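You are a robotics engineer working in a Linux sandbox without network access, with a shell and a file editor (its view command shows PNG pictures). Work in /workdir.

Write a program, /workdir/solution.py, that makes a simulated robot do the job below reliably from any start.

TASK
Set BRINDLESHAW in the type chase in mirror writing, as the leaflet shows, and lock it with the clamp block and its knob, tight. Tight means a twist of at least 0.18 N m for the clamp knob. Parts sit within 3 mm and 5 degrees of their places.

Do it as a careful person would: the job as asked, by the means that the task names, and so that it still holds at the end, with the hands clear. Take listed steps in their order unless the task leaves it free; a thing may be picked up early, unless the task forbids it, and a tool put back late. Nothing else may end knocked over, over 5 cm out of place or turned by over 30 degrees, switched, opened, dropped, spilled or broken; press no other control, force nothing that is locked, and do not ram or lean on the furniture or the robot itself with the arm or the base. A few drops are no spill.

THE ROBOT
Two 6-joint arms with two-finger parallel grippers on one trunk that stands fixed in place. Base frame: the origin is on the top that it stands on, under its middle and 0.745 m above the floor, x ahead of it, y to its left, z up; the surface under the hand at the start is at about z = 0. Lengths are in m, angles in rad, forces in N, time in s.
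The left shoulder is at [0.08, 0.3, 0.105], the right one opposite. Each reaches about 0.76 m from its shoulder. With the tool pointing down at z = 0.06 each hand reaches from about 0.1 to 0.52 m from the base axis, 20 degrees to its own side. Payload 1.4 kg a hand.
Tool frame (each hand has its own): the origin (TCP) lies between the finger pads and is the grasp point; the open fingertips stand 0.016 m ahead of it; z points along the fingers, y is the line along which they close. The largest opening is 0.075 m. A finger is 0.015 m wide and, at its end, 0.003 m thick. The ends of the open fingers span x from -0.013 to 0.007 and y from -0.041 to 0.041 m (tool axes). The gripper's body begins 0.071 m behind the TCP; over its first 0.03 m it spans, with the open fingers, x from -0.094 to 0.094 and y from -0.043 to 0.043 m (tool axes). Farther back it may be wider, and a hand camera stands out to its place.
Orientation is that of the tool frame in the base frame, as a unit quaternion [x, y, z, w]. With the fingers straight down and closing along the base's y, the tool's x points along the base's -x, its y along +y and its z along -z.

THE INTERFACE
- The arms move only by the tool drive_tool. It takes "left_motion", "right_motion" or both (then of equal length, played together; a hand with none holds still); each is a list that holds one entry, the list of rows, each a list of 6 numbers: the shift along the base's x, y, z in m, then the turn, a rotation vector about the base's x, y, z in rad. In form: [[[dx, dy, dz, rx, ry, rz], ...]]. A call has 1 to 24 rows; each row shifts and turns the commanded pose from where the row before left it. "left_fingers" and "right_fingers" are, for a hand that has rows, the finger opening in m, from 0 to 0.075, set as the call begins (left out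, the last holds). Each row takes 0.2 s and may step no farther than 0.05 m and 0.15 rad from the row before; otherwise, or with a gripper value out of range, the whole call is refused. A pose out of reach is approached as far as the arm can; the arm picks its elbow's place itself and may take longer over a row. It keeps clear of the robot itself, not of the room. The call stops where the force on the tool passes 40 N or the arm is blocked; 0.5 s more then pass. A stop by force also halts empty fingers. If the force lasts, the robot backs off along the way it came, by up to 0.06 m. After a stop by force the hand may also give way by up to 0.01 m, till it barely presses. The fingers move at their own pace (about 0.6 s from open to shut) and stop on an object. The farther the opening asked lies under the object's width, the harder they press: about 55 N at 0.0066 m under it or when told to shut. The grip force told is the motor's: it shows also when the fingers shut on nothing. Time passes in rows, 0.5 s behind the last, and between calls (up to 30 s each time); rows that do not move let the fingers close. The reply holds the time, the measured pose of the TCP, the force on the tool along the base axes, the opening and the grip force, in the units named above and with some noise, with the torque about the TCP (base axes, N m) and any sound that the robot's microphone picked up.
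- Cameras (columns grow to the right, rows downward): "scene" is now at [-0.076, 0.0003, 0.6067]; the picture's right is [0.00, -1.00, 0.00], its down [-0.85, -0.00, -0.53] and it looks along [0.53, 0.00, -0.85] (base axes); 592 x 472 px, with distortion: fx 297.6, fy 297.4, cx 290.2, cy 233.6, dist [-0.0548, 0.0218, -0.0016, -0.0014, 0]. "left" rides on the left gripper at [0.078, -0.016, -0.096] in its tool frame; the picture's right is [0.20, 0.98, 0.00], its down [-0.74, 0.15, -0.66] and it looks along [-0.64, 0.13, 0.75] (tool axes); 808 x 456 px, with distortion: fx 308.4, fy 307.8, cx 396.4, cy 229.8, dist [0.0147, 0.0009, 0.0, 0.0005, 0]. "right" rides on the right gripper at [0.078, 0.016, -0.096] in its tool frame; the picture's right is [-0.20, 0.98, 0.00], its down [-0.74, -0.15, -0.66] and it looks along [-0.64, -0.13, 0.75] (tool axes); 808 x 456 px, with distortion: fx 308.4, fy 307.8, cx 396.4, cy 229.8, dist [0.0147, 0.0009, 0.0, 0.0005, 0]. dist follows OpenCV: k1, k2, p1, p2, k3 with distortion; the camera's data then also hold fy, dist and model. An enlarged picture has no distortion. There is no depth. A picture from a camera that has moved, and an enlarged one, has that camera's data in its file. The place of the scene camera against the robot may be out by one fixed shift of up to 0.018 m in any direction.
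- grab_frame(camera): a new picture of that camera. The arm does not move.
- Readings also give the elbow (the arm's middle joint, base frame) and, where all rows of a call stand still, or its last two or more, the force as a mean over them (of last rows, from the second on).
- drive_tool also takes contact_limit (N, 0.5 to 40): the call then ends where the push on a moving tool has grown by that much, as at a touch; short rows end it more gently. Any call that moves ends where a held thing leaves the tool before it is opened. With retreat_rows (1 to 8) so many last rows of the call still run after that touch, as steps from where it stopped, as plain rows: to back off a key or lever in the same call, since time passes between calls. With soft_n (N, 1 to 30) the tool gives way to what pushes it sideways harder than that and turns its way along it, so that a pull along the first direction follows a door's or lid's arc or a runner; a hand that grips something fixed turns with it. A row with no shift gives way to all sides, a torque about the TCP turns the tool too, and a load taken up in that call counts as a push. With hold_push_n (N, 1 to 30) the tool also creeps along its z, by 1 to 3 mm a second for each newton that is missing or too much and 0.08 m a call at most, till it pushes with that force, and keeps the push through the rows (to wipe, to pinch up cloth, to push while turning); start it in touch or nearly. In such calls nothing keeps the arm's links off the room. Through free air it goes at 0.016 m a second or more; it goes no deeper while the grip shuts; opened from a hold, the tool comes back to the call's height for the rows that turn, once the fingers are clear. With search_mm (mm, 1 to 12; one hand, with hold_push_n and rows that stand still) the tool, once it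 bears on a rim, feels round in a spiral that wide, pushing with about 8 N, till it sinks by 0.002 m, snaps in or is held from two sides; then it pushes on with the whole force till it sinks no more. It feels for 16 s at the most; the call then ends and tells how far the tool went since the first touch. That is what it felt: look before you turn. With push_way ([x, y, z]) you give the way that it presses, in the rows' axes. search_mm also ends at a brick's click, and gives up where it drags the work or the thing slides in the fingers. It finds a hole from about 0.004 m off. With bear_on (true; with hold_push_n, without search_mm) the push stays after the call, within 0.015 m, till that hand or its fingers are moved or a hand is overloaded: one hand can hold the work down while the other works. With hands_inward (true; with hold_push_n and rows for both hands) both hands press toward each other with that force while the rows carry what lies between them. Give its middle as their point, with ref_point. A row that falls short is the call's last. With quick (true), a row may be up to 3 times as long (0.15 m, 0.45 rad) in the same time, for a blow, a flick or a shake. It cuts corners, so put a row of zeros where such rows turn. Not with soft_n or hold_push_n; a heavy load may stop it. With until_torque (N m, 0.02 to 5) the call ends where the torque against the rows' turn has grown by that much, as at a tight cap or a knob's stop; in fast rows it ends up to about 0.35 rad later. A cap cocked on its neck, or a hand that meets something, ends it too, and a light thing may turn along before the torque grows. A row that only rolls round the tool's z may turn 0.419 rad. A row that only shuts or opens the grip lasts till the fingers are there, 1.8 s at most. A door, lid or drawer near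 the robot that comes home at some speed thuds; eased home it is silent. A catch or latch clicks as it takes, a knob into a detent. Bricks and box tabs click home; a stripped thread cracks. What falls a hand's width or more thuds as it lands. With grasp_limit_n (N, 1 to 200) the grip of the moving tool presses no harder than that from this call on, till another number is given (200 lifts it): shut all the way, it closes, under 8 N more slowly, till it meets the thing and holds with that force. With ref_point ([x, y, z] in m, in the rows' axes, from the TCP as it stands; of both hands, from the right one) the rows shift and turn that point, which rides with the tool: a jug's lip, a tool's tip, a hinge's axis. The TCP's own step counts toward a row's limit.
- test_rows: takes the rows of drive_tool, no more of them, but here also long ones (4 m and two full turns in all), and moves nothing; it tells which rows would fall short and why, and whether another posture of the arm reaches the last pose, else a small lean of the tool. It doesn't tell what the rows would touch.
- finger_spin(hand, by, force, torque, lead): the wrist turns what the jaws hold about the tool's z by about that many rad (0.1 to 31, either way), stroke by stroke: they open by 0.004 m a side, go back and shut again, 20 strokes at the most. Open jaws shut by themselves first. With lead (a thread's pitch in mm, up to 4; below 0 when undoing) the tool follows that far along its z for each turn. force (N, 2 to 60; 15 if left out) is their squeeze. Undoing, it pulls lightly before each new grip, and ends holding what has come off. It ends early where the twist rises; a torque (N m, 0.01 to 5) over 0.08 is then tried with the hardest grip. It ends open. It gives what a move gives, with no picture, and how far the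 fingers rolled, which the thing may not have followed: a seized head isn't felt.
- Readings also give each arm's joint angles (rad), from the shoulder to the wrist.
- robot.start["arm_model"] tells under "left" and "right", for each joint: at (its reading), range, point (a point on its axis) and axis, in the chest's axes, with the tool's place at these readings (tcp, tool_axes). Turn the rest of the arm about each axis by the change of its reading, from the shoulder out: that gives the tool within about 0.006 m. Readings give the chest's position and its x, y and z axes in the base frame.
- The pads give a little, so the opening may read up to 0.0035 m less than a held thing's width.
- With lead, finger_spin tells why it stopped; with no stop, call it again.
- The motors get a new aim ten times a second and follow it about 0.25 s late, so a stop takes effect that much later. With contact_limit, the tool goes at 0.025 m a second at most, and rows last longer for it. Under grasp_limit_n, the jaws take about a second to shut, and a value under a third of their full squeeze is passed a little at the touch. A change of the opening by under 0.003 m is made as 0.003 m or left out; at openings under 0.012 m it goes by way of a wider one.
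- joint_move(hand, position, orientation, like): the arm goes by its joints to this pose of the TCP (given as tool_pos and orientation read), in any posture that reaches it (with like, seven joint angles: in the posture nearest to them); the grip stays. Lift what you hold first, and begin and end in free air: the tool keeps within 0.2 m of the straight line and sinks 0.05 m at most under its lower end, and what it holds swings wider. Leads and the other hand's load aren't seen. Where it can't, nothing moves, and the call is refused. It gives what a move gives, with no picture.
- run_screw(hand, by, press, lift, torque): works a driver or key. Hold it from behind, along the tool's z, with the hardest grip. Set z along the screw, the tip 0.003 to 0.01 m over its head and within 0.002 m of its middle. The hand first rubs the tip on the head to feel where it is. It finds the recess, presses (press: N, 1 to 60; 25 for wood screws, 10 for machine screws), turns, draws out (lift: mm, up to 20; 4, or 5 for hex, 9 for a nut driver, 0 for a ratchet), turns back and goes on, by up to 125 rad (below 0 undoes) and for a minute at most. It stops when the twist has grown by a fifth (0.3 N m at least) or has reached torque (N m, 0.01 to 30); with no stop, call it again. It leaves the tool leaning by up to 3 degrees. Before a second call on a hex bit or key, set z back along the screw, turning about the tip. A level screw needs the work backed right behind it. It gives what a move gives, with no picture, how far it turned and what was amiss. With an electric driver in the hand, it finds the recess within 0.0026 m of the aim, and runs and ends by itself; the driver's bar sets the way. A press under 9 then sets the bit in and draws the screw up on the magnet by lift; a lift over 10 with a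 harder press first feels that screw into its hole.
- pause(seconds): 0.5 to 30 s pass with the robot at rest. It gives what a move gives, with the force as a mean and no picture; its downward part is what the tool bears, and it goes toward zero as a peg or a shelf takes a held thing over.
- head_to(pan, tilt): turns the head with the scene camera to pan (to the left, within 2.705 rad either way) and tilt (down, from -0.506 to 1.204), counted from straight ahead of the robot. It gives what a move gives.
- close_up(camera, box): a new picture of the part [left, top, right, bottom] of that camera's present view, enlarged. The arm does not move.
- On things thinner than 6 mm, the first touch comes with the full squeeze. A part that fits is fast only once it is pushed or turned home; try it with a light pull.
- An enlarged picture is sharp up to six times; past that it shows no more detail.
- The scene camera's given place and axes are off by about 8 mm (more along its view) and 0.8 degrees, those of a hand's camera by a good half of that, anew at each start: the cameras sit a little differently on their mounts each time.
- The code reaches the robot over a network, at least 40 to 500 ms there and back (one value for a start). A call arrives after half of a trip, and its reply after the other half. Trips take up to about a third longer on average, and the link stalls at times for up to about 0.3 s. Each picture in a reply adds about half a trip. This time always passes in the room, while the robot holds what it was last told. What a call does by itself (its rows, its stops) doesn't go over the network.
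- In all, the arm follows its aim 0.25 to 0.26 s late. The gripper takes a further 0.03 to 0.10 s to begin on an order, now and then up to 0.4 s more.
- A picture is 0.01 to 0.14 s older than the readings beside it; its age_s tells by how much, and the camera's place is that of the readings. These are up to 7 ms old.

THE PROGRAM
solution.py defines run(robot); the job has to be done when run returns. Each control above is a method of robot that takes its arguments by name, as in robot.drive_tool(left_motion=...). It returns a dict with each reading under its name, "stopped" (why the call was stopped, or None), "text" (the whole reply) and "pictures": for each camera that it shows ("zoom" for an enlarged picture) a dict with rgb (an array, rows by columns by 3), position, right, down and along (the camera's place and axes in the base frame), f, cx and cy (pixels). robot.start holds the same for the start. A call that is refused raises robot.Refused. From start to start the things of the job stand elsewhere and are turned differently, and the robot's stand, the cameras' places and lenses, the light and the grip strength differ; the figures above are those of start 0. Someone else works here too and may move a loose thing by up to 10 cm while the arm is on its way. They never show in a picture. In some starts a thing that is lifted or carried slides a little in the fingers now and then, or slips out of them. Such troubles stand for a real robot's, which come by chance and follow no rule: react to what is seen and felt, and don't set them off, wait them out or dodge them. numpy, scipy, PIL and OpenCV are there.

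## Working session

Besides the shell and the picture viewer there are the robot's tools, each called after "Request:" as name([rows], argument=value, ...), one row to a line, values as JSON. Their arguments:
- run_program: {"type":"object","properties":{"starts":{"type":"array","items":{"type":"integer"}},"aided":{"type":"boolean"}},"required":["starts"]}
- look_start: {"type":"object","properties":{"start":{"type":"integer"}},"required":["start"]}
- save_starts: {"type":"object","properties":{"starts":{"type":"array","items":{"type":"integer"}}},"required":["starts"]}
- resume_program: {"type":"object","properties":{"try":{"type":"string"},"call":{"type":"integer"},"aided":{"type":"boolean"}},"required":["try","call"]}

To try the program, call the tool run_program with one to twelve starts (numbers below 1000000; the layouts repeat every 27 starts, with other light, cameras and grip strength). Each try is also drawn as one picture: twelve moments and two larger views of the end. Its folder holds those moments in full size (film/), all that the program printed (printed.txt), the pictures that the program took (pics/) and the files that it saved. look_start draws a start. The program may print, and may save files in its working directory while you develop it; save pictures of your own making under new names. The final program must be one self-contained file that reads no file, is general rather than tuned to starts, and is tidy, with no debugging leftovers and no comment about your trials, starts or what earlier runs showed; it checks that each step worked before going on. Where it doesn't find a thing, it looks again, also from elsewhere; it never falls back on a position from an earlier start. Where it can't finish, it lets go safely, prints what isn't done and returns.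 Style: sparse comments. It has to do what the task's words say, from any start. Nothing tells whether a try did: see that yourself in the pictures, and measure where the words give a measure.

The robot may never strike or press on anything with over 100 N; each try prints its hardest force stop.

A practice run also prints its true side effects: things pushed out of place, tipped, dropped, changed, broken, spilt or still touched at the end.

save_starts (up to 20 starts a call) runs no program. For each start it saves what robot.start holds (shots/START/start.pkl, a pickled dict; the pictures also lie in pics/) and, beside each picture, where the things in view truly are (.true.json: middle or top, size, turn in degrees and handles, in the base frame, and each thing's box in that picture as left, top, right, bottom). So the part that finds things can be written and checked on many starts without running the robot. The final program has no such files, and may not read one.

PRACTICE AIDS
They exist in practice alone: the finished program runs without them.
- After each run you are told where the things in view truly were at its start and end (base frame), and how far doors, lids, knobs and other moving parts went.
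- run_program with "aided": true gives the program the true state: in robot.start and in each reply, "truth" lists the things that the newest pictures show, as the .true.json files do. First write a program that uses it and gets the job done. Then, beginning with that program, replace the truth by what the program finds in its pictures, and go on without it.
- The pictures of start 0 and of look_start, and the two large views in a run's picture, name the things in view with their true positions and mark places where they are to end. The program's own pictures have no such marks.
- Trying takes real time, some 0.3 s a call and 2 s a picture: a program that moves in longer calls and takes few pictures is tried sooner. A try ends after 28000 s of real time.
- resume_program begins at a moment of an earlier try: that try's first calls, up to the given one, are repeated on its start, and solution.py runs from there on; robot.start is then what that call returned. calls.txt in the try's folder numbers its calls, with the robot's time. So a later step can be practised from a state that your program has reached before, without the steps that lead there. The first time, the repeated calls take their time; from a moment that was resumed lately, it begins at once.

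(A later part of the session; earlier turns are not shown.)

```bash
cd /workdir && ls && cat build.sh && wc -l src/*.py && cat src/plan.py
```

```text
an1.pkl
an1.py
an10.py
an11.py
an12.py
an13.py
an14.py
an15.py
an16.py
an17.py
an18.py
an19.py
an2.py
an20.py
an21.py
an22.py
an23.py
an24.py
an25.py
an26.py
an27.py
an28.py
an29.py
an3.py
an30.py
an31.py
an32.py
an33.py
an34.py
an35.py
an36.py
an37.py
an38.py
an39.py
an4.py
an40.py
an41.py
an42.py
an43.py
an44.py
an45.py
an46.py
an47.py
an48.py
an49.py
an5.py
an50.py
an51.py
an52.py
an53.py
an54.py
an55.py
an56.py
an57.py
an58.py
an59.py
an6.py
an60.py
an61.py
an62.py
an63.py
an64.py
an65.py
an66.py
an67.py
an68.py
an69.py
an7.py
an8.py
an9.py
blocks.pkl
build.sh
calib0.py
calib1.py
calib2.py
calib3.py
calib4.py
calib5.py
calib6.py
calib7.py
calib8.py
cap
cap.py
cards.pkl
dev.py
devutil.py
ed.py
fallen.pkl
feas.py
final.py
lay.py
layouts.pkl
lint.py
mont.py
o0.txt
o1.txt
offline.py
pics
plot.py
replay.py
runs
shots
sol_dev020.py
sol_final_v8.py
sol_v2.py
solution.py
src
src_old
src_v1
src_v2
src_v3
src_v4
src_v5
src_v6
src_v7
src_v8
start0
t1.py
tr.npy
v
#!/bin/sh
cd /workdir/src && cat kin.py view.py track.py models.py solids.py find.py world.py sight.py "$@" devlog.py > ../solution.py && cd .. && python3 -c "import ast;ast.parse(open('solution.py').read())"
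   125 src/devlog.py
    28 src/droptest.py
    20 src/droptest2.py
    21 src/droptest3.py
    21 src/e1.py
    24 src/e10.py
    52 src/e11.py
    29 src/e12.py
    40 src/e13.py
    61 src/e2.py
    29 src/e3.py
    32 src/e4.py
   182 src/e5.py
    34 src/e6.py
    48 src/e7.py
    34 src/e8.py
    52 src/e9.py
    60 src/exparm.py
   143 src/find.py
   571 src/job.py
    81 src/kin.py
   300 src/models.py
     2 src/parts.py
   279 src/plan.py
   335 src/sight.py
    70 src/solids.py
   142 src/track.py
    56 src/view.py
   319 src/world.py
  3190 total


GRIP_LOW = 11.9 * MM
CARRY = 0.054
FINGER_SIDE = np.vstack([np.linspace(a, b, 25) for a, b in (((7, 0, -8), (7, 0, 16)), ((7, 0, 16), (-5.3, 0, 16)),
                                                             ((-5.3, 0, 16), (-25, 0, -8)))]) * MM
# Turn about the part's z, lean about the closing line, and how little that way of holding is liked.
SETTING_GRIPS = ((0, 0, 0), (0, -0.18, 0.1), (0, 0.2, 0.3), (0, -0.35, 0.3), (0, 0.4, 1.5),
                 (math.pi, -0.35, 0.6), (math.pi, -0.2, 1.2))
BLOCK_GRIPS = (*SETTING_GRIPS, (math.pi, 0, 1.2), (math.pi, 0.2, 1.3), (math.pi, 0.4, 1.5))
KNOB_LEANS = (0, -0.3, 0.3)
# The hand leans this far to take a fallen part, and as far the other way to put it down; its weight does the rest.
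RIGHTING = 0.63
MOVING_GRIPS = tuple((turn, lean, cost) for turn in np.arange(4) * math.pi / 2
                     for lean, cost in ((0, 0.3), (-0.35, 0.65), (0.3, 0.6), (-0.58, 1.5)))


def finger_reach(t, top):
    """The fingers' lowest point in a part's frame, and from where to where along x they reach below top."""
    p = apply(t, FINGER_SIDE)
    low = p[p[:, 2] < max(top, p[:, 2].min() + MM)]
    return p[:, 2].min(), low[:, 0].min(), low[:, 0].max()


@lru_cache(None)
def grasp(name, turn, lean, setting, depth=0.0):
    """The tool in a part's frame. For setting, the fingers keep clear of the part's neighbour in the row."""
    t = pose(r=rot((0, 0, turn * setting)) @ rot((math.pi, 0, 0)) @ rot((0, lean, 0)))
    t[2, 3] = (GRIP_LOW if setting else size_of(name)[2] - depth) - finger_reach(t, 0)[0]
    _, back, front = finger_reach(t, min(size_of(name)[2], SHOULDER))
    if name != "knob" or lean:
        t[0, 3] = -(back + front) / 2
    if setting:
        t[0, 3] = min(t[0, 3], size_of(name)[0] / 2 - front - 1.3 * MM)
    return t if setting else pose(r=(0, 0, turn)) @ t


def knob_grasp(turn, lean):
    return grasp("knob", turn, lean, False, KNOB_H - KNOB_NECK)


def righting_grasp(name, turn):
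    t = pose(r=rot((0, 0, turn)) @ rot((math.pi, 0, 0)) @ rot((0, -RIGHTING * math.cos(turn), 0)))
    t[2, 3] = max(size_of(name)[2] / 2 - 6 * MM, 2.5 * MM) - finger_reach(t, 0)[0]
    t[0, 3] = -apply(t, (0, 0, TIP))[0] - 2 * MM
    return t


def put_down(name, g):
    """The name of a part held by the grip g once it is put down, and the tool in the frame that it comes to rest in."""
    size, square = size_of(name), abs(g[2, 1]) < 0.3
    if square and fallen(name) and g[0, 2] < -0.45:
        tip, lie = max(math.asin(g[0, 2]) - RIGHTING, -math.pi / 2), int(name[-1])
        g = pose((size[2] / 2, 0, 0), (0, tip, 0)) @ pose((size[0] / 2, 0, 0)) @ g
        return (part_of(name) + "1", g) if lie == 4 else (part_of(name), pose(r=(0, 0, -lie * math.pi / 2)) @ g)
    if square and g[2, 2] < -math.cos(RIGHTING):
        return name, g
    upright = rot(np.cross((0, 0, 1), g[:3, 2]) / np.sinc(math.acos(-g[2, 2]) / math.pi))
    return name, pose((0, 0, np.abs(upright[2]) @ size / 2), upright) @ lift(-size[2] / 2) @ g


def grips(name, setting):
    if name == "knob":
        return [(knob_grasp(turn, lean), abs(lean)) for turn in np.arange(12) * math.pi / 6 for lean in KNOB_LEANS]
    if setting:
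        return [(grasp(name, turn, lean, True), cost)
                for turn, lean, cost in (BLOCK_GRIPS if name == "block" else SETTING_GRIPS)]
    depths = [(20 * MM if name == "knob1" else 13 * MM, 0)]
    if fallen(name) and part_of(name) in WIDTH:
        # A fallen letter is taken by its top, above the rim of a tray.
        depths = [(5.5 * MM, 0), (4 * MM, 0.4)]
    found = [(g, cost + more) for turn, lean, cost in MOVING_GRIPS for depth, more in depths
             if width_in(name, g := grasp(name, turn, lean, False, depth)) < 0.04]
    ends = (-0.019, 0.019) if size_of(name)[0] > 0.05 else ()
    return found + [(pose((x, 0, 0)) @ g, cost + 0.5) for g, cost in found for x in ends]


def edge_grips(name, t):
    """Grips from above for a letter or the block that has come to rest on an edge."""
    heading = round(math.atan2(t[2, 1], t[2, 0]) / (math.pi / 2)) * math.pi / 2
    middle = pose(size_of(name) * (0, 0, 0.5), rot((0, 0, heading)) @ rot((0, 0.72, 0)))
    found = [(middle @ pose(r=rot((0, 0, turn)) @ rot((math.pi, 0, 0)) @ rot((0, lean, 0))) @ lift(depth - TIP),
              cost + more) for turn, lean, cost in MOVING_GRIPS
             for depth, more in ((3 * MM, 0.3), (-8 * MM, 1.5 + 10 * abs(math.sin(turn))))]
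    return [(g, cost) for g, cost in found if width_in(name, g) < 0.04]


def swayed(choices):
    """The same grips with the hand tilted sideways about its fingertips, as it has to be near the foot of an arm."""
    return [(g @ lift(TIP) @ pose(r=(roll, 0, 0)) @ lift(-TIP), cost + 1)
            for g, cost in choices for roll in (-0.36, -0.2, 0.2, 0.36)]


def width_in(name, g):
    return 2 * KNOB_R if name == "knob" else np.abs(g[:3, 1]) @ (size_of(name) - (0, 0, 2 * MM))


def cheapest(ways):
    return sorted(ways, key=lambda way: way[0])


def carried(t):
    return lift(max(CARRY - t[2, 3], 0.035)) @ t


def perch(hand, heading, radius=0.2, z=0.155):
    a = SIDE[hand] * heading
    return pose((0.06 + radius * math.cos(a), 0.3 * SIDE[hand] + radius * math.sin(a), z),
                rot((0, 0, a)) @ rot((0, math.pi, 0)))


class Planner(Sight):
    """Chooses grips, places and ways that the arms can take without touching anything."""

    def fixtures(self):
        return MAST + (card_solids(self.world["card"]) if "card" in self.world else [])

    def clearance(self, arm, q, opening, solids):
        own = arm.solids(q, opening)
        return min(distance(points_of(own[1:]), solids), distance(points_of(own[6:]), own[:3]) + 0.004)

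    def rest(self, arm):
        """Joints at which an arm is out of the other's way."""
        choices = [arm.joints(perch(arm.name, heading)) for heading in (0.9, 1.3, 0.5, 0.1)]
        return next((q for q in choices if self.clearance(arm, q, 0.04, self.fixtures()) > 0.03), choices[-1])

    def strain(self, arm, t):
        """How near a tool pose takes an arm to its limits: 0 with room to spare, None beyond them."""
        q = arm.joints(t)
        room = min((q - Q_LOW).min(), (Q_HIGH - q).min(), (q[2] - 0.45) / 2)
        return None if room < 0.06 else max(0.25 - room, 0) * 4 + max(0.8 - q[2], 0) * 5

    def brushes(self, arm, t, tool, opening):
        """Whether a hand that leans far over to the part at t would touch the top, a tray or another thing."""
        things = [s for name, there in self.all_things().items() if apart(t, there) > 0.008
                  for s in solids_of(name, there)]
        points = np.vstack([points_of(things), *[(*xy, 0.012) for xy in self.clutter]])
        return (tool[2, 2] > -math.cos(RIGHTING + 0.06)
                or distance(points, arm.solids(arm.joints(tool), opening)[5:]) < 0.007)

    def effort(self, arm, t, g, solids, opening):
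        """The cost of holding a part at t by the grip g and of lifting it from there, or None if it cannot be done."""
        tools = [t @ g, carried(t) @ g]
        strains = [self.strain(arm, tool) for tool in tools]
        if None in strains or tools[0][2, 2] > -math.cos(0.5) and self.brushes(arm, t, tools[0], opening):
            return None
        room = min(self.clearance(arm, arm.joints(tool), opening, solids) for tool in tools)
        return None if room < 0.008 else max(strains) + 25 * max(0.045 - room, 0) + 100 * max(0.02 - room, 0)

    def surroundings(self, arm):
        return self.fixtures() + arm.other.solids(self.rest(arm.other), 0.04)

    def can_reach(self, arm, t, room):
        return (self.strain(arm, t) is not None
                and self.clearance(arm, arm.joints(t), 0.075, self.surroundings(arm)) > room)

    def neighbours(self, name):
        return [s for other, t in self.all_things().items() if other != name for s in solids_of(other, t)]

    def crowding(self, arm, name, g):
        """A cost for open fingers that would come down askew, or on or near other things."""
        tool, width = self.world[name] @ g, width_in(name, g)
        tips = [apply(tool, FINGER_SIDE + (0, s * (width / 2 + y), 0)) for s in (1, -1) for y in (0.003, 0.01, 0.017)]
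        roots = points_of(arm.solids(arm.joints(tool), width + 0.016)[-3:-1])
        room = min(distance(np.vstack([*tips, roots]), self.neighbours(name)), np.min(tips, (0, 1))[2])
        return 1000 * max(0.0015 - room, 0) + 4 * abs(tool[2, 1])

    def ways_to_hold(self, name, t, setting):
        """(cost, arm, grip) for all that can take a part at t, the cheapest first."""
        found, choices = [], grips(name, setting)
        if t[2, 2] < 0.9 and part_of(name) != "knob":
            choices += edge_grips(name, t)
        elif not setting:
            choices += swayed(choices)
        for arm in self.arms:
            solids = self.surroundings(arm)
            for g, cost in choices:
                effort = self.effort(arm, t, g, solids, width_in(name, g) + 0.016)
                if effort is not None:
                    found.append((cost + effort, arm, g))
        return cheapest(found)

    def arc(self, arm, at, g):
        """(cost, first, last): the headings between which an arm can best turn the knob at a place, clockwise."""
        solids, step, best = self.surroundings(arm), math.pi / 18, None
        efforts = [self.effort(arm, pose(at, (0, 0, -k * step)), g, solids, 0.045) for k in range(36)]
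        for k in range(36):
            span = list(takewhile(lambda effort: effort is not None, (efforts[(k + j) % 36] for j in range(14))))
            for n in range(4, len(span) + 1):
                way = max(span[:n]) + 2.5 / (n - 1), -k * step, -(k + n - 1) * step
                best = min(best or way, way)
        return best

    def spots(self, name, near):
        """Free places on the top, the nearest to a point first."""
        feet = [(0.06, 0.3), (0.06, -0.3)]
        hull = cv2.convexHull(np.float32([t[:2, 3] for t in self.world.things().values()] + self.clutter + feet))
        solids = self.neighbours(name) + MAST + [(pose((*xy, 0)), (-0.06, -0.11, 0), (0.06, 0.11, 0.1)) for xy in feet]
        grid = np.stack(np.meshgrid(np.arange(-0.1, 0.5, 0.02), np.arange(-0.6, 0.61, 0.02)), -1).reshape(-1, 2)
        room = 0.03 + size_of(name)[0] / 2
        for xy in grid[np.argsort(np.linalg.norm(grid - near, axis=1))]:
            if (cv2.pointPolygonTest(hull, tuple(map(float, xy)), True) > 0.01
                    and distance(np.array([(*xy, 0.01)]), solids) > room
                    and all(np.linalg.norm(xy - at) > room for at in self.clutter)):
                yield xy

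    def relay(self, name, arm, g, onward, near):
        """(cost, pose) of a place where an arm can put a part down for one of the onward ways to take it up."""
        solids = {a: self.surroundings(a) for a in self.arms}
        opening, best = width_in(name, g) + 0.016, None
        for count, xy in enumerate(self.spots(name, near)):
            for yaw in np.arange(12) * math.pi / 6:
                t = pose((*xy, 0), (0, 0, yaw))
                if self.strain(arm, t @ g) is None:
                    continue
                for cost, taker, h in onward:
                    if self.strain(taker, t @ h) is None or best and cost > best[0]:
                        continue
                    efforts = [self.effort(a, t, grip, solids[a], opening) for a, grip in ((arm, g), (taker, h))]
                    if None not in efforts:
                        total = cost + sum(efforts) + np.linalg.norm(xy - near)
                        best = min(best or (total, t), (total, t), key=lambda b: b[0])
            if best and (best[0] < onward[0][0] + 0.35 or count > 30):
                break
        return best

    def path(self, arm, a, b):
        """Joint steps from a to b on which the tool does not sag."""
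        ends = [forward(arm.name, q + arm.error) for q in (a, b)]
        steps = []
        for s in np.linspace(0, 1, int(np.abs(b - a).max() / 0.07) + 2)[1:]:
            q = a + s * (b - a)
            t = forward(arm.name, q + arm.error)
            level = inverse(arm.name, lift(max(ends[0][2, 3] + s * (ends[1] - ends[0])[2, 3] - t[2, 3], 0)) @ t)
            if np.abs(level - arm.error - q).max() < 0.5:
                q = np.clip(level - arm.error, np.minimum(Q_LOW + 0.02, q), np.maximum(Q_HIGH - 0.02, q))
            steps.append(q)
        return steps

    def route(self, arm, goal, opening):
        """Joint steps to the goal: straight if that is free, otherwise by two trees that grow from both ends."""
        solids = self.fixtures() + arm.other.solids()
        need = min(0.025, *(self.clearance(arm, q, opening, solids) - 0.002 for q in (arm.q, goal)))

        def free_steps(a, b):
            return list(takewhile(lambda q: self.clearance(arm, q, opening, solids) > need, self.path(arm, a, b)))

        def joined(a, b):
            return len(free_steps(a, b)) == len(self.path(arm, a, b))
        rng, ways = np.random.default_rng(0), [[[arm.q]], [[goal]]]
        stops = [arm.q, goal] if joined(arm.q, goal) else None
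        for k in range(300):
            if stops:
                break
            q = inverse(arm.name, perch(arm.name, 0, rng.uniform(0.12, 0.33), rng.uniform(0.075, 0.16)))
            q[0] = rng.uniform(min(arm.q[0], goal[0]) - 0.6, max(arm.q[0], goal[0]) + 0.6)
            q[5] = rng.uniform(-1.9, 1.9)
            if (q < Q_LOW + 0.06).any() or (q > Q_HIGH - 0.06).any():
                continue
            ends = []
            for tree in ways[::1 - 2 * (k % 2)]:
                way = min(tree, key=lambda way: np.linalg.norm((way[-1] - q) * (1, 1, 1, 1, 1, 0.4)))
                steps = free_steps(way[-1], q)
                if not steps:
                    break
                tree.append(way + steps[-1:])
                ends.append(tree[-1])
                if len(ends) == 2 and np.abs(steps[-1] - q).max() < 1e-3:
                    first, second = ends[::1 - 2 * (k % 2)]
                    stops = first + second[-2::-1]
                q = steps[-1]
        if not stops:
            raise Trouble(f"no free way for the {arm.name} arm")
        steps, k = [], 0
        while k < len(stops) - 1:
            j = next(j for j in range(len(stops) - 1, k, -1) if j == k + 1 or joined(stops[k], stops[j]))
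            steps, k = steps + self.path(arm, stops[k], stops[j]), j
        note("route", arm.name, len(stops) - 2, len(steps), round(need, 3))
        return steps
```

```bash
cd /workdir && cat src/job.py
```

```text
WORD = "BRINDLESHAW"
PARTS = (*WORD, "block", "knob")
TIGHT = 0.4
KNOB_RUN = 2 * math.pi * (STUD_TOP - FLOOR - BLOCK[2]) / PITCH
SETBACKS = Trouble, ValueError, LookupError, cv2.error
# Heading from the shoulder, roll of the hand and distance from the shoulder.
LOOKOUTS = ((0.9, 0, 0.2), (0.1, 0, 0.2), (-0.7, 0, 0.2), (0.9, -1.5, 0.32), (0.9, 1.5, 0.2), (1.7, 1.5, 0.32),
            (0.9, 0, 0.32), (-0.7, 1.5, 0.2), (-1.4, 0, 0.2), (1.7, 0, 0.2))


def place_of(name):
    """Where a part belongs, in the frame of the chase. The word starts at the end that is away from the stud."""
    if name == "block":
        return pose((STUD_X - HOLE_X, 0, FLOOR))
    if name == "knob":
        return pose((STUD_X, 0, FLOOR + BLOCK[2]))
    k = WORD.index(name)
    play = (1.0 + 0.15 * k) * MM
    return pose((CHANNEL_END - play - sum(WIDTH[c] for c in WORD[:k]) - WIDTH[name] / 2, 0, FLOOR))


def unturned(g):
    return pose(r=(0, 0, -yaw_of(g))) @ g


def turning(at, g, first, last):
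    """Tool poses that turn a knob about its axis from one heading to another."""
    return [pose(at, (0, 0, yaw)) @ g for yaw in np.linspace(first, last, int(abs(first - last) / 0.11) + 2)]


class Job(Planner):
    def __init__(self, robot):
        super().__init__(robot)
        self.tried, self.misjudged, self.turned = Counter(), Counter(), 0.0

    def go(self, arm, q, fingers=None):
        arm.reset_aim()
        steps = self.route(arm, q, max(fingers or arm.opening, 0.04))
        arm.move(steps[:-1] + [q + arm.lead(q - arm.q)] * 2, fingers=fingers)

    def travel(self, arm, t, fingers=None):
        self.park(arm.other)
        self.go(arm, arm.joints(t), fingers)

    def park(self, arm):
        q = self.rest(arm)
        if np.abs(q - arm.q).max() > 0.1:
            self.go(arm, q)

    def tour(self, arm, lookouts):
        """Takes an arm to each of the lookouts that it can get to."""
        for heading, roll, radius in lookouts:
            t = perch(arm.name, heading, radius) @ pose(r=(0, 0, roll * SIDE[arm.name]))
            if self.can_reach(arm, t, 0.025):
                try:
                    self.travel(arm, t, None if arm.holds else 0.075)
                except Trouble:
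                    continue
                yield arm

    def viewpoints(self):
        """Moves the head and the arms from one place to look from to the next."""
        for arm in sorted(self.arms, key=lambda arm: -np.abs(arm.q - self.rest(arm)).max()):
            if not arm.holds:
                arm.grip(0.075)
                yield arm
        for pans, lookouts in (((0, 0.8, -0.8), ()), ((-0.8, 0, 0.8, 1.7, -1.7), LOOKOUTS[:3]),
                               ((-0.8, 0, 0.8), LOOKOUTS[3:])):
            for pan in pans:
                self.head.turn(pan)
                yield self.head
            for arm in self.arms:
                for _ in self.tour(arm, lookouts):
                    yield arm
                    self.head.turn(SIDE[arm.name] * 0.8)
                    yield self.head
                self.park(arm)

    def search(self, *names):
        cameras = self.viewpoints()
        while self.missing(names):
            camera = next(cameras, None)
            if not camera:
                raise NotFound("not found: " + ", ".join(sorted(self.missing(names))))
            self.scan(camera, self.missing(EVERYTHING))

    def survey(self):
        for arm in self.arms:
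            arm.calibrate()
        for pan in (0, 0.8, -0.8, -1.7, -2.6, 1.7, 2.6):
            if abs(pan) < 1 or "card" not in self.world:
                self.head.turn(pan)
                self.scan(self.head, self.missing(EVERYTHING) | {"card"})
        for arm in self.arms:
            for _ in self.tour(arm, LOOKOUTS[:3]):
                if not arm.calibrated:
                    arm.calibrate()
                self.scan(arm, EVERYTHING - {"card"})
            self.park(arm)
        for pan in (-0.8, 0, 0.8):
            self.head.turn(pan)
            self.scan(self.head, self.missing(EVERYTHING) | {"card", "chase"})
            self.map_clutter(self.look(self.head))
        self.search("chase", *PARTS)

    def map_clutter(self, view):
        g = Ground(view, 0.008, 0.015)
        warm = g.tint((1, 0, -1))
        for i, j in np.argwhere(g.seen & (warm > g.usual(warm) + 0.09)):
            xy = g.low + g.step * np.array([j, i])
            away = {name: apart(pose((*xy, 0)), t) for name, t in self.world.things().items()}
            if min(away.values(), default=1) < 0.12 and away.get("block", 1) > 0.05:
                self.clutter.append(xy)

    def spot_again(self, arm, name):
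        """Looks at a thing from close by, and forgets where it was if it is not in view."""
        w = self.world
        at = apply(w[name], (0, 0, 0.015))
        if name == "chase":
            seen = self.follow(name, [self.look(arm, apply(arm.tool, (0, 0, 0.03)), 0.05), self.look(arm)], 0.005)
        elif fallen(name) or askew(w[name]) or name in self.dropped - WIDTH.keys():
            seen = self.find_fallen(arm, part_of(name), apply(w[name], size_of(name) * (0, 0, 0.5)))
            if seen and seen != name:
                raise Trouble(f"{part_of(name)} lies another way up")
        elif name in WIDTH:
            view = self.look(arm, at, 0.045)
            seen = name in self.read_letters(view, at, 0.04, set(WIDTH))
            if not seen and not any(apart(w[name], t) < 0.012 for other, t in w.things().items()
                                    if other not in (name, "chase")):
                seen = self.follow(name, [view])
        else:
            seen = self.follow(name, [self.look(arm, at, 0.045)])
        if not seen and name not in self.scan(arm, {name}):
            w.forget(name)
            raise Trouble(f"{name} is not where it was")

    def goal(self, name):
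        return self.world["chase"] @ place_of(part_of(name))

    def ways_to_set(self, name):
        """(cost, arm, grip) for all that can put a part in its place, or right a fallen one, the cheapest first."""
        if fallen(name):
            return [(cost, arm, righting_grasp(name, turn))
                    for turn, cost in ((math.pi, 0), (0, 0.3)) for arm in self.arms]
        if name != "knob":
            return self.ways_to_hold(name, self.goal(name), True)
        arcs = [(arm, lean, self.arc(arm, self.goal(name)[:3, 3], knob_grasp(0, lean)))
                for arm in self.arms for lean in KNOB_LEANS]
        return cheapest((arc[0] + abs(lean) + 0.1 * (k % 3 > 0), arm, knob_grasp(k * math.pi / 6, lean))
                        for arm, lean, arc in arcs if arc for k in range(12))

    def ranked(self, name, ways):
        return cheapest((cost + self.crowding(arm, name, g) + 0.3 * self.tried[name, arm, g.tobytes()], arm, g)
                        for cost, arm, g in ways)

    def effort_to_take(self, arm, name, t, g):
        return self.effort(arm, t, g, self.surroundings(arm), max(width_in(name, g) + 0.011, 0.04))

    def choose(self, name):
        """The arm and the grip with which to take a part up: one that can set it, or else one to pass it on."""
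        here = self.world[name]
        ways = self.ranked(name, [(cost + effort, arm, g) for cost, arm, g in self.ways_to_set(name)
                                  if (effort := self.effort_to_take(arm, name, here, g)) is not None])
        if ways and ways[0][0] < 2.5:
            note("direct", name, ways[0][1].name, round(ways[0][0], 2), rotvec(ways[0][2]))
            return ways[0][1:]
        firsts = self.ranked(name, self.ways_to_hold(name, here, False))
        for cost, arm, g in firsts[:6]:
            relay = self.relay_for(arm, *put_down(name, g))
            if relay and not (ways and ways[0][0] < cost + relay[0] + 1):
                note("relay", name, arm.name, round(cost, 2), rotvec(g), round(relay[0], 2), relay[1][:2, 3] * 1e3)
                return arm, g
        if ways or firsts:
            return (ways or firsts)[0][1:]
        self.world.forget(name)
        raise Trouble(f"no arm can take {name}")

    def relay_for(self, arm, name, g):
        onward = self.ways_to_set(name)[:4]
        return self.relay(name, arm, g, onward, self.goal(name)[:2, 3]) if onward else None

    def reach(self, arm, name, g):
        """Brings the open fingers around a part, looking at it on the way."""
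        w = self.world
        planned = w[name]

        def wanted():
            return w[name] @ pose(r=(0, 0, yaw_of(planned) - yaw_of(w[name]))) @ g if name == "knob" else w[name] @ g
        self.travel(arm, carried(planned) @ g, fingers=min(width_in(name, g) + 0.024, 0.075))
        self.spot_again(arm, name)
        if (apart(planned, w[name]) > 0.03 or np.linalg.norm(rotvec(inv(arm.tool) @ wanted())) > 0.5
                or self.effort_to_take(arm, name, wanted() @ inv(g), g) is None):
            raise Trouble(f"{name} lies elsewhere")
        above = lift(size_of(name)[2] + 0.005 - finger_reach(g, 0)[0])
        for _ in range(3):
            arm.settle(above @ wanted(), tries=2)
            if not self.follow(name, [self.look(arm, apply(w[name], (0, 0, 0.015)), 0.03)]):
                raise Trouble(f"{name} is not under the hand")
            if apart(wanted(), arm.tool) < 0.9 * MM:
                break
        arm.line(wanted())
        note("at grasp", difference(wanted(), arm.tool, np.zeros(3)) * U, arm.sag * 1e3)
        if arm.tool[2, 3] - wanted()[2, 3] > 6 * MM:
            raise Trouble(f"the fingers do not get down around {name}")

    def pick(self, name):
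        w = self.world
        arm, g = self.choose(name)
        way = name, arm, g.tobytes()
        self.tried[way] += 1
        try:
            self.reach(arm, name, g)
        except Stopped:
            self.tried[way] += 5
            raise
        # The pads may square up a part that they meet askew.
        width, slack = width_in(name, g), 0.02 * abs(g[2, 1])
        arm.grip(max(width - slack - 0.008, 0), 5)
        note("gripped", arm.opening, arm.squeeze)
        self.check_grip(arm, name, width, slack)
        t = w[name]
        w.forget(name)
        arm.holds, arm.in_hand = name, inv(arm.tool) @ t
        arm.in_hand[1, 3] -= apply(arm.in_hand, size_of(name) * (0, 0, 0.5))[1]
        arm.line(carried(t) @ inv(t) @ arm.tool, 0.012)
        self.check_held(arm)
        self.dropped.discard(name)

    @staticmethod
    def check_grip(arm, name, width, slack=0.0):
        if not -4 * MM - slack < arm.opening - width < MM or arm.squeeze < 4:
            raise Trouble(f"{name} is not alone between the fingers")

    def look_at_held(self, arm):
        return self.look(arm, apply(arm.tool @ arm.in_hand, (0, 0, 0.012)), 0.03 + 0.02 * (arm.holds == "block"))

    def check_held(self, arm, view=None):
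        if arm.squeeze < 10 or not self.sight_held(arm, view or self.look_at_held(arm)):
            raise Trouble(f"{arm.holds} is not seen in the hand")

    def release(self, arm, level):
        """Lets go of a part that stands on a level, and lifts the hand off it."""
        arm.relax()
        name, t = arm.holds, arm.tool @ arm.in_hand
        arm.grip(min(arm.opening + 0.01, 0.075))
        arm.holds = None
        self.remember(name, t)
        self.world.put(name, pose((*t[:2, 3], level), (0, 0, yaw_of(t))), standing(0.0025, 0.04))
        self.world.tie(name, arm)
        arm.line(lift(0.004) @ carried(t) @ inv(t) @ arm.tool, 0.01)

    def set_down(self, arm):
        """Puts the held part on a free place, from where it can be taken another way."""
        name, g = put_down(arm.holds, inv(arm.in_hand))
        tipped = g @ arm.in_hand
        for _ in range(4):
            relay = ("chase" in self.world and self.relay_for(arm, name, g)
                     or self.relay(name, arm, g, [(0, arm, g)], arm.tool[:2, 3]))
            if not relay:
                raise Trouble(f"no place to put {name} down")
            t = relay[1]
            # The place counts as taken unless all goes well there.
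            self.clutter.append(t[:2, 3])
            self.travel(arm, carried(t) @ g)
            view = self.look(arm, t[:3, 3], 0.06)
            self.hide_held(view)
            if max(self.wood_around(view, t, radius) for radius in (0.012, 0.025, 0.035)) < 0.15:
                break
        self.sight_held(arm, self.look_at_held(arm))
        down = t @ tipped @ inv(arm.in_hand)
        arm.line(lift(0.01) @ down, 0.01)
        arm.line(lift(-0.002) @ down, 0.004)
        self.clutter.pop()
        arm.holds, arm.in_hand = name, arm.in_hand @ inv(tipped)
        self.release(arm, 0)
        self.spot_again(arm, name)

    def held_in_chase(self, arm, down=False):
        """Looks at the chase and at the held part, and tells where the part is in the chase's frame."""
        views = [self.look(arm, apply(arm.tool, (0, 0, 0.02)), 0.045), self.look(arm)]
        if down:
            self.sight_held(arm, views[0], (1,))
        else:
            self.check_held(arm, views[0])
        if not self.follow("chase", views):
            raise Trouble("the chase is not under the hand")
        note("IN CHASE", (self.felt_in_chase(arm) - place_of(arm.holds)[:3, 3]) * 1e3, arm.force)
        return self.felt_in_chase(arm)

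    def tool_for(self, arm, t):
        return self.world["chase"] @ t @ inv(arm.in_hand)

    def felt_in_chase(self, arm):
        return (inv(self.world["chase"]) @ arm.tool @ arm.in_hand)[:3, 3]

    def hover(self, arm, t, tolerance):
        """Holds the part still at t in the chase's frame, within the tolerances along x and y."""
        for k in range(8):
            arm.settle(self.tool_for(arm, t), min(tolerance), 3)
            if (np.abs(self.held_in_chase(arm) - t[:3, 3])[:2] < np.add(tolerance, 0.1 * MM * k)).all():
                return
        raise Trouble(f"{arm.holds} does not come to rest over its place")

    def approach(self, arm, t):
        self.travel(arm, self.tool_for(arm, carried(t)))
        self.spot_again(arm, "chase")
        self.check_held(arm)
        if not self.can_set(arm) or apart(self.tool_for(arm, t), arm.tool) > 0.03:
            raise Trouble(f"{arm.holds} cannot be set from here")

    def set_letter(self, arm):
        name = arm.holds
        free = min([place_of(name)[0, 3] - 2 * MM]
                   + [t[0, 3] - (WIDTH[c] + WIDTH[name]) / 2 for c, t in self.row.items()])
        self.approach(arm, pose((free, 0, FLOOR)))
        for gap in (4 * MM, 6 * MM, 9 * MM, 12 * MM):
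            back = pose((free - gap, 0, FLOOR))
            self.hover(arm, lift(0.015) @ back, (2 * MM, 0.9 * MM))
            arm.line(self.tool_for(arm, lift(MM) @ back))
            if self.felt_in_chase(arm)[2] < FLOOR + 0.0055:
                break
            arm.line(lift(0.012) @ arm.tool)
        else:
            raise Trouble(f"{name} does not go into the chase")
        # A held letter is judged a little off, by an amount that goes with the arm and the way round of the grip.
        manner = arm, arm.in_hand[0, 0] > 0
        self.slide(arm, pose((-self.misjudged[manner], 0, 0)) @ place_of(name))
        felt = self.felt_in_chase(arm)[0] + self.misjudged[manner]
        self.leave_in_chase(arm)
        seen = (inv(self.world["chase"]) @ self.world[name])[0, 3]
        self.misjudged[manner] += 0.6 * np.clip(seen - felt, -3 * MM, 3 * MM)
        note("misjudged", round(self.misjudged[manner] * 1e3, 1))

    def slide(self, arm, place):
        """Moves the held letter along the chase's floor to a place, pushing the row ahead of it if need be."""
        early, late, most = np.array((-0.7, 0.7, 9) if arm.holds == WORD[-1] else (-2.5, 1.2, 6)) * MM
        ahead, way, looked = MM, 1, False
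        for _ in takewhile(lambda _: ahead < most, range(16)):
            short = place[0, 3] - self.felt_in_chase(arm)[0]
            note("slide", round(short * 1e3, 1), round(ahead * 1e3, 1), self.felt_in_chase(arm)[1:] * 1e3 - (0, 12.4), arm.force)
            if not early < short < late:
                if short * way < 0:
                    ahead, way = ahead / 2 - way * MM / 2, -way
                arm.line(self.tool_for(arm, pose((ahead, 0, MM)) @ place), 0.003)
                ahead, looked = ahead + way * 0.8 * MM, False
            elif looked:
                break
            else:
                arm.relax()
                self.held_in_chase(arm, down=True)
                looked = True

    def leave_in_chase(self, arm):
        """Lets go of a part, and measures from above where it has come to sit."""
        w, name = self.world, arm.holds
        self.release(arm, FLOOR)
        above = arm.tool
        for shift in ((0, 0, 0.04), (-0.04, 0, 0.04), (0.02, 0, 0.01)):
            t = pose(w["chase"][:3, :3] @ shift) @ above
            arm.line(t if self.can_reach(arm, t, 0.012) else arm.tool, 0.02, fingers=0.075)
            views = [self.look(arm, apply(w[name], (0, 0, 0.02)), 0.045), self.look(arm)]
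            if self.follow("chase", views) and self.follow(name, views[:1]):
                return
        w.forget(name)
        raise Trouble(f"{name} is not seen in the chase")

    def set_block(self, arm):
        place = place_of("block")
        self.approach(arm, place)
        # Depth is what the camera judges least well, so further tries go toward it and away from it.
        toward = math.copysign(MM, (inv(self.world["chase"]) @ arm.eye)[0, 3] - place[0, 3])
        for off in (0, 1.6, -1.6, 3.2, -3.2):
            place = pose((off * toward, 0, 0)) @ place_of("block")
            self.hover(arm, lift(STUD_TOP - FLOOR + 0.0045) @ place, (0.6 * MM, 0.5 * MM))
            arm.line(self.tool_for(arm, lift(STUD_TOP - FLOOR - 0.008) @ place), 0.003)
            if self.felt_in_chase(arm)[2] < STUD_TOP - 0.003:
                break
            arm.line(lift(0.008) @ arm.tool)
        else:
            raise Trouble("the block does not go over the stud")
        arm.line(self.tool_for(arm, lift(-MM) @ place), 0.004)
        note("block down", self.felt_in_chase(arm) * 1e3)
        if self.felt_in_chase(arm)[2] > FLOOR + 0.006:
            raise Trouble("the block does not go down into the chase")
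        self.leave_in_chase(arm)

    def knob_arc(self, arm, g):
        return self.arc(arm, self.goal("knob")[:3, 3], unturned(g))

    def set_knob(self, arm):
        """Starts the knob on the stud's thread."""
        _, first, last = self.knob_arc(arm, inv(arm.in_hand))

        def on_stud(height):
            turn = first - yaw_of(inv(arm.in_hand)) - yaw_of(self.world["chase"])
            return pose((STUD_X, 0, STUD_TOP + height), (0, 0, turn))

        def centred(at):
            return math.hypot(at[0] - STUD_X, at[1]) < 2.5 * MM

        def resists_pull():
            before = arm.tool[2, 3]
            arm.line(lift(0.005) @ arm.tool)
            note("pull", round((arm.tool[2, 3] - before) * 1e3, 1), arm.force)
            return arm.tool[2, 3] - before < 2 * MM
        self.approach(arm, on_stud(0))
        for _ in range(5):
            self.hover(arm, on_stud(0.004), (0.5 * MM, 0.5 * MM))
            arm.dip(self.felt_in_chase(arm)[2] - STUD_TOP + 0.004)
            note("knob down", (self.felt_in_chase(arm) - (STUD_X, 0, STUD_TOP)) * 1e3, state())
            if centred(self.felt_in_chase(arm)):
                at = (lift(-0.002) @ arm.tool @ arm.in_hand)[:3, 3]
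                arm.drive(arm.along(turning(at, unturned(inv(arm.in_hand)), first, last)), until_torque=0.35)
                arm.relax()
                if centred(self.held_in_chase(arm, down=True)) or resists_pull():
                    break
            arm.line(lift(0.008) @ arm.tool)
        else:
            raise Trouble("the knob does not go onto the stud")
        self.turned = first - last
        self.release(arm, STUD_TOP - PITCH)
        self.world.loosen("knob", [0, 0, 1.5 * MM, 0, 0, 0])

    def tighten(self):
        """Runs the knob down the stud stroke by stroke with a light grip, and then turns it tight with a hard one."""
        w, ways = self.world, self.ways_to_set("knob")
        if not ways:
            raise Trouble("no arm can turn the knob")
        arm, g = ways[0][1], unturned(ways[0][2])
        _, first, last = self.knob_arc(arm, g)
        self.reach(arm, "knob", pose(r=(0, 0, first - yaw_of(w["knob"]))) @ g)

        def sweep(a, b):
            return arm.along(turning(w["knob"][:3, 3], g, a, b))

        def open_and_turn_back(look):
            turn = (first - last) / 2 - math.remainder(yaw_of(arm.tool) - (first + last) / 2, 2 * math.pi)
            self.turned += turn
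            w["knob"][2, 3] -= PITCH * turn / (2 * math.pi)
            arm.grip(2 * KNOB_R + 0.014, 2)
            arm.move(sweep(first - turn, first))
            if look:
                w.loosen("knob", [MM, MM, MM / 2, 0, 0, 0.1])
                if not self.follow("knob", [self.look(arm, apply(w["knob"], (0, 0, 0.015)), 0.04)]):
                    raise Trouble("the knob is not on the stud")
            wanted = pose(w["knob"][:3, 3], (0, 0, first)) @ g
            note("knob", w["knob"][:3, 3] * 1e3, "miss", difference(wanted, arm.tool, np.zeros(3)) * U)
            if np.linalg.norm((wanted - arm.tool)[:3, 3]) > 2.5 * MM:
                arm.line(wanted)

        def turns_tight():
            arm.grip(0, 6, grasp_limit_n=200)
            twists = [0.0]
            for yaw in np.arange(first, max(last, first - 0.8), -0.035):
                arm.move(sweep(yaw, yaw - 0.035)[-1:] * 2)
                twists.append(arm.twist)
                note("final", round(yaw - first, 3), arm.force, arm.twist, (arm.aim - arm.q) * 1e3, state())
                twist = np.mean(twists[-3:])
                if twist > TIGHT or len(twists) > 5 and twist < 0.13:
                    break
            return twist > TIGHT

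        for stroke in takewhile(lambda _: self.turned < 2 * KNOB_RUN, range(100)):
            arm.grip(0, 6, grasp_limit_n=12)
            note("knob grip", arm.opening, arm.squeeze)
            self.check_grip(arm, "knob", 2 * KNOB_R)
            stopped = arm.drive(sweep(first, last), until_torque=0.35)
            note("stroke", stroke, bool(stopped), round(self.turned, 1), arm.force, arm.twist, state())
            firm = stopped or self.turned > KNOB_RUN - 2 * math.pi
            open_and_turn_back(firm or stroke % 4 == 0)
            if firm:
                if turns_tight():
                    arm.relax()
                    arm.grip(2 * KNOB_R + 0.014)
                    arm.drive(arm.straight(lift(0.04) @ arm.tool, 0.01))
                    return
                open_and_turn_back(False)
        raise Trouble("the knob does not get tight")

    def can_set(self, arm):
        name, g = arm.holds, inv(arm.in_hand)
        if fallen(name) or abs(g[2, 1]) > 0.1:
            return False
        if name == "knob":
            return self.knob_arc(arm, g) is not None
        low, _, front = finger_reach(g, SHOULDER)
        note("grip low, front", round(low * 1e3, 1), round((size_of(name)[0] / 2 - front) * 1e3, 1))
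        return (abs(g[1, 1]) > 0.9 and 8.5 * MM < low < 17 * MM and front < size_of(name)[0] / 2 + 1.2 * MM
                and self.effort(arm, self.goal(name), g, self.surroundings(arm), 0.03) is not None)

    def in_place(self, name, slack):
        """Whether a part sits at its place; the last letter has to leave room for the block."""
        miss = difference(self.goal(name), self.world[name], np.zeros(3))
        if np.linalg.norm(miss[:3]) < 0.015:
            note("SET", name, miss * U)
        if name == "knob":
            return np.linalg.norm(miss[:2]) < 7.5 * MM and miss[2] > -4 * MM and np.linalg.norm(miss[3:5]) < 0.15
        along = (0.9 if name == WORD[-1] else 3.3) * MM + slack
        return (np.abs(miss[[0, 1, 2, 5]]) < (along, 2.5 * MM, 4 * MM, 0.08)).all()

    def recover(self):
        """Opens the hands that hold nothing, and lifts both clear of the work."""
        for arm in self.arms:
            if arm.holds and arm.squeeze < 10:
                self.dropped.add(part_of(arm.holds))
                self.remember(arm.holds, arm.tool @ arm.in_hand)
                arm.holds = None
            if not arm.holds:
                arm.grip(min(max(arm.opening + 0.01, 0.035), 0.075), grasp_limit_n=200)
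            clear = 0.1 if "block" in self.row else 0.085
            if arm.tool[2, 3] < clear - 0.007:
                arm.drive(arm.straight(lift(clear - arm.tool[2, 3]) @ arm.tool, 0.01))

    def bring(self, name):
        """Takes one step after the other till a part is in its place. Tells what kept it from that, if anything."""
        w, patience, fails, trouble = self.world, 10, 0, "it does not stay in its place"
        for step in takewhile(lambda _: patience > 0, range(30)):
            try:
                self.search("chase", name)
                arm = next((arm for arm in self.arms if arm.holds), None)
                if arm and fails < 2 and self.can_set(arm):
                    {"block": self.set_block, "knob": self.set_knob}.get(name, self.set_letter)(arm)
                elif arm:
                    self.set_down(arm)
                elif name not in w or not self.in_place(name, 0.1 * MM * min(step, 6)):
                    fails = 0
                    self.pick(self.known_as(name))
                else:
                    if name == "knob":
                        self.tighten()
                    self.row[name] = pose(((inv(w["chase"]) @ w[name])[0, 3], 0, place_of(name)[2, 3]))
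                    w.forget(name)
                    return None
            except SETBACKS as error:
                note("TROUBLE", repr(error), *[__import__("traceback").format_exc()] * (not isinstance(error, Trouble)))
                trouble, fails, patience = str(error), fails + 1, patience - (4 if isinstance(error, NotFound) else 1)
                self.recover()
        return trouble

    def withdraw(self):
        """Puts down what is still held and takes the hands clear."""
        for arm in self.arms:
            with suppress(*SETBACKS):
                if arm.holds:
                    self.set_down(arm)
            if arm.holds:
                arm.drive(arm.straight(lift(-(arm.tool @ arm.in_hand)[2, 3]) @ arm.tool), contact_limit=10)
                arm.holds = None
            self.recover()
        for arm in self.arms:
            with suppress(Trouble):
                self.park(arm)


def run(robot):
    job = Job(robot)
    try:
        job.survey()
    except SETBACKS:
        job.recover()
    for k, name in enumerate(PARTS):
        trouble = job.bring(name)
        if trouble:
            print(f"Not done: {', '.join(PARTS[k:])} ({trouble}).")
            break
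    else:
        print(f"{WORD} is set and the knob is tight.")
    job.withdraw()
    devend(job)
```

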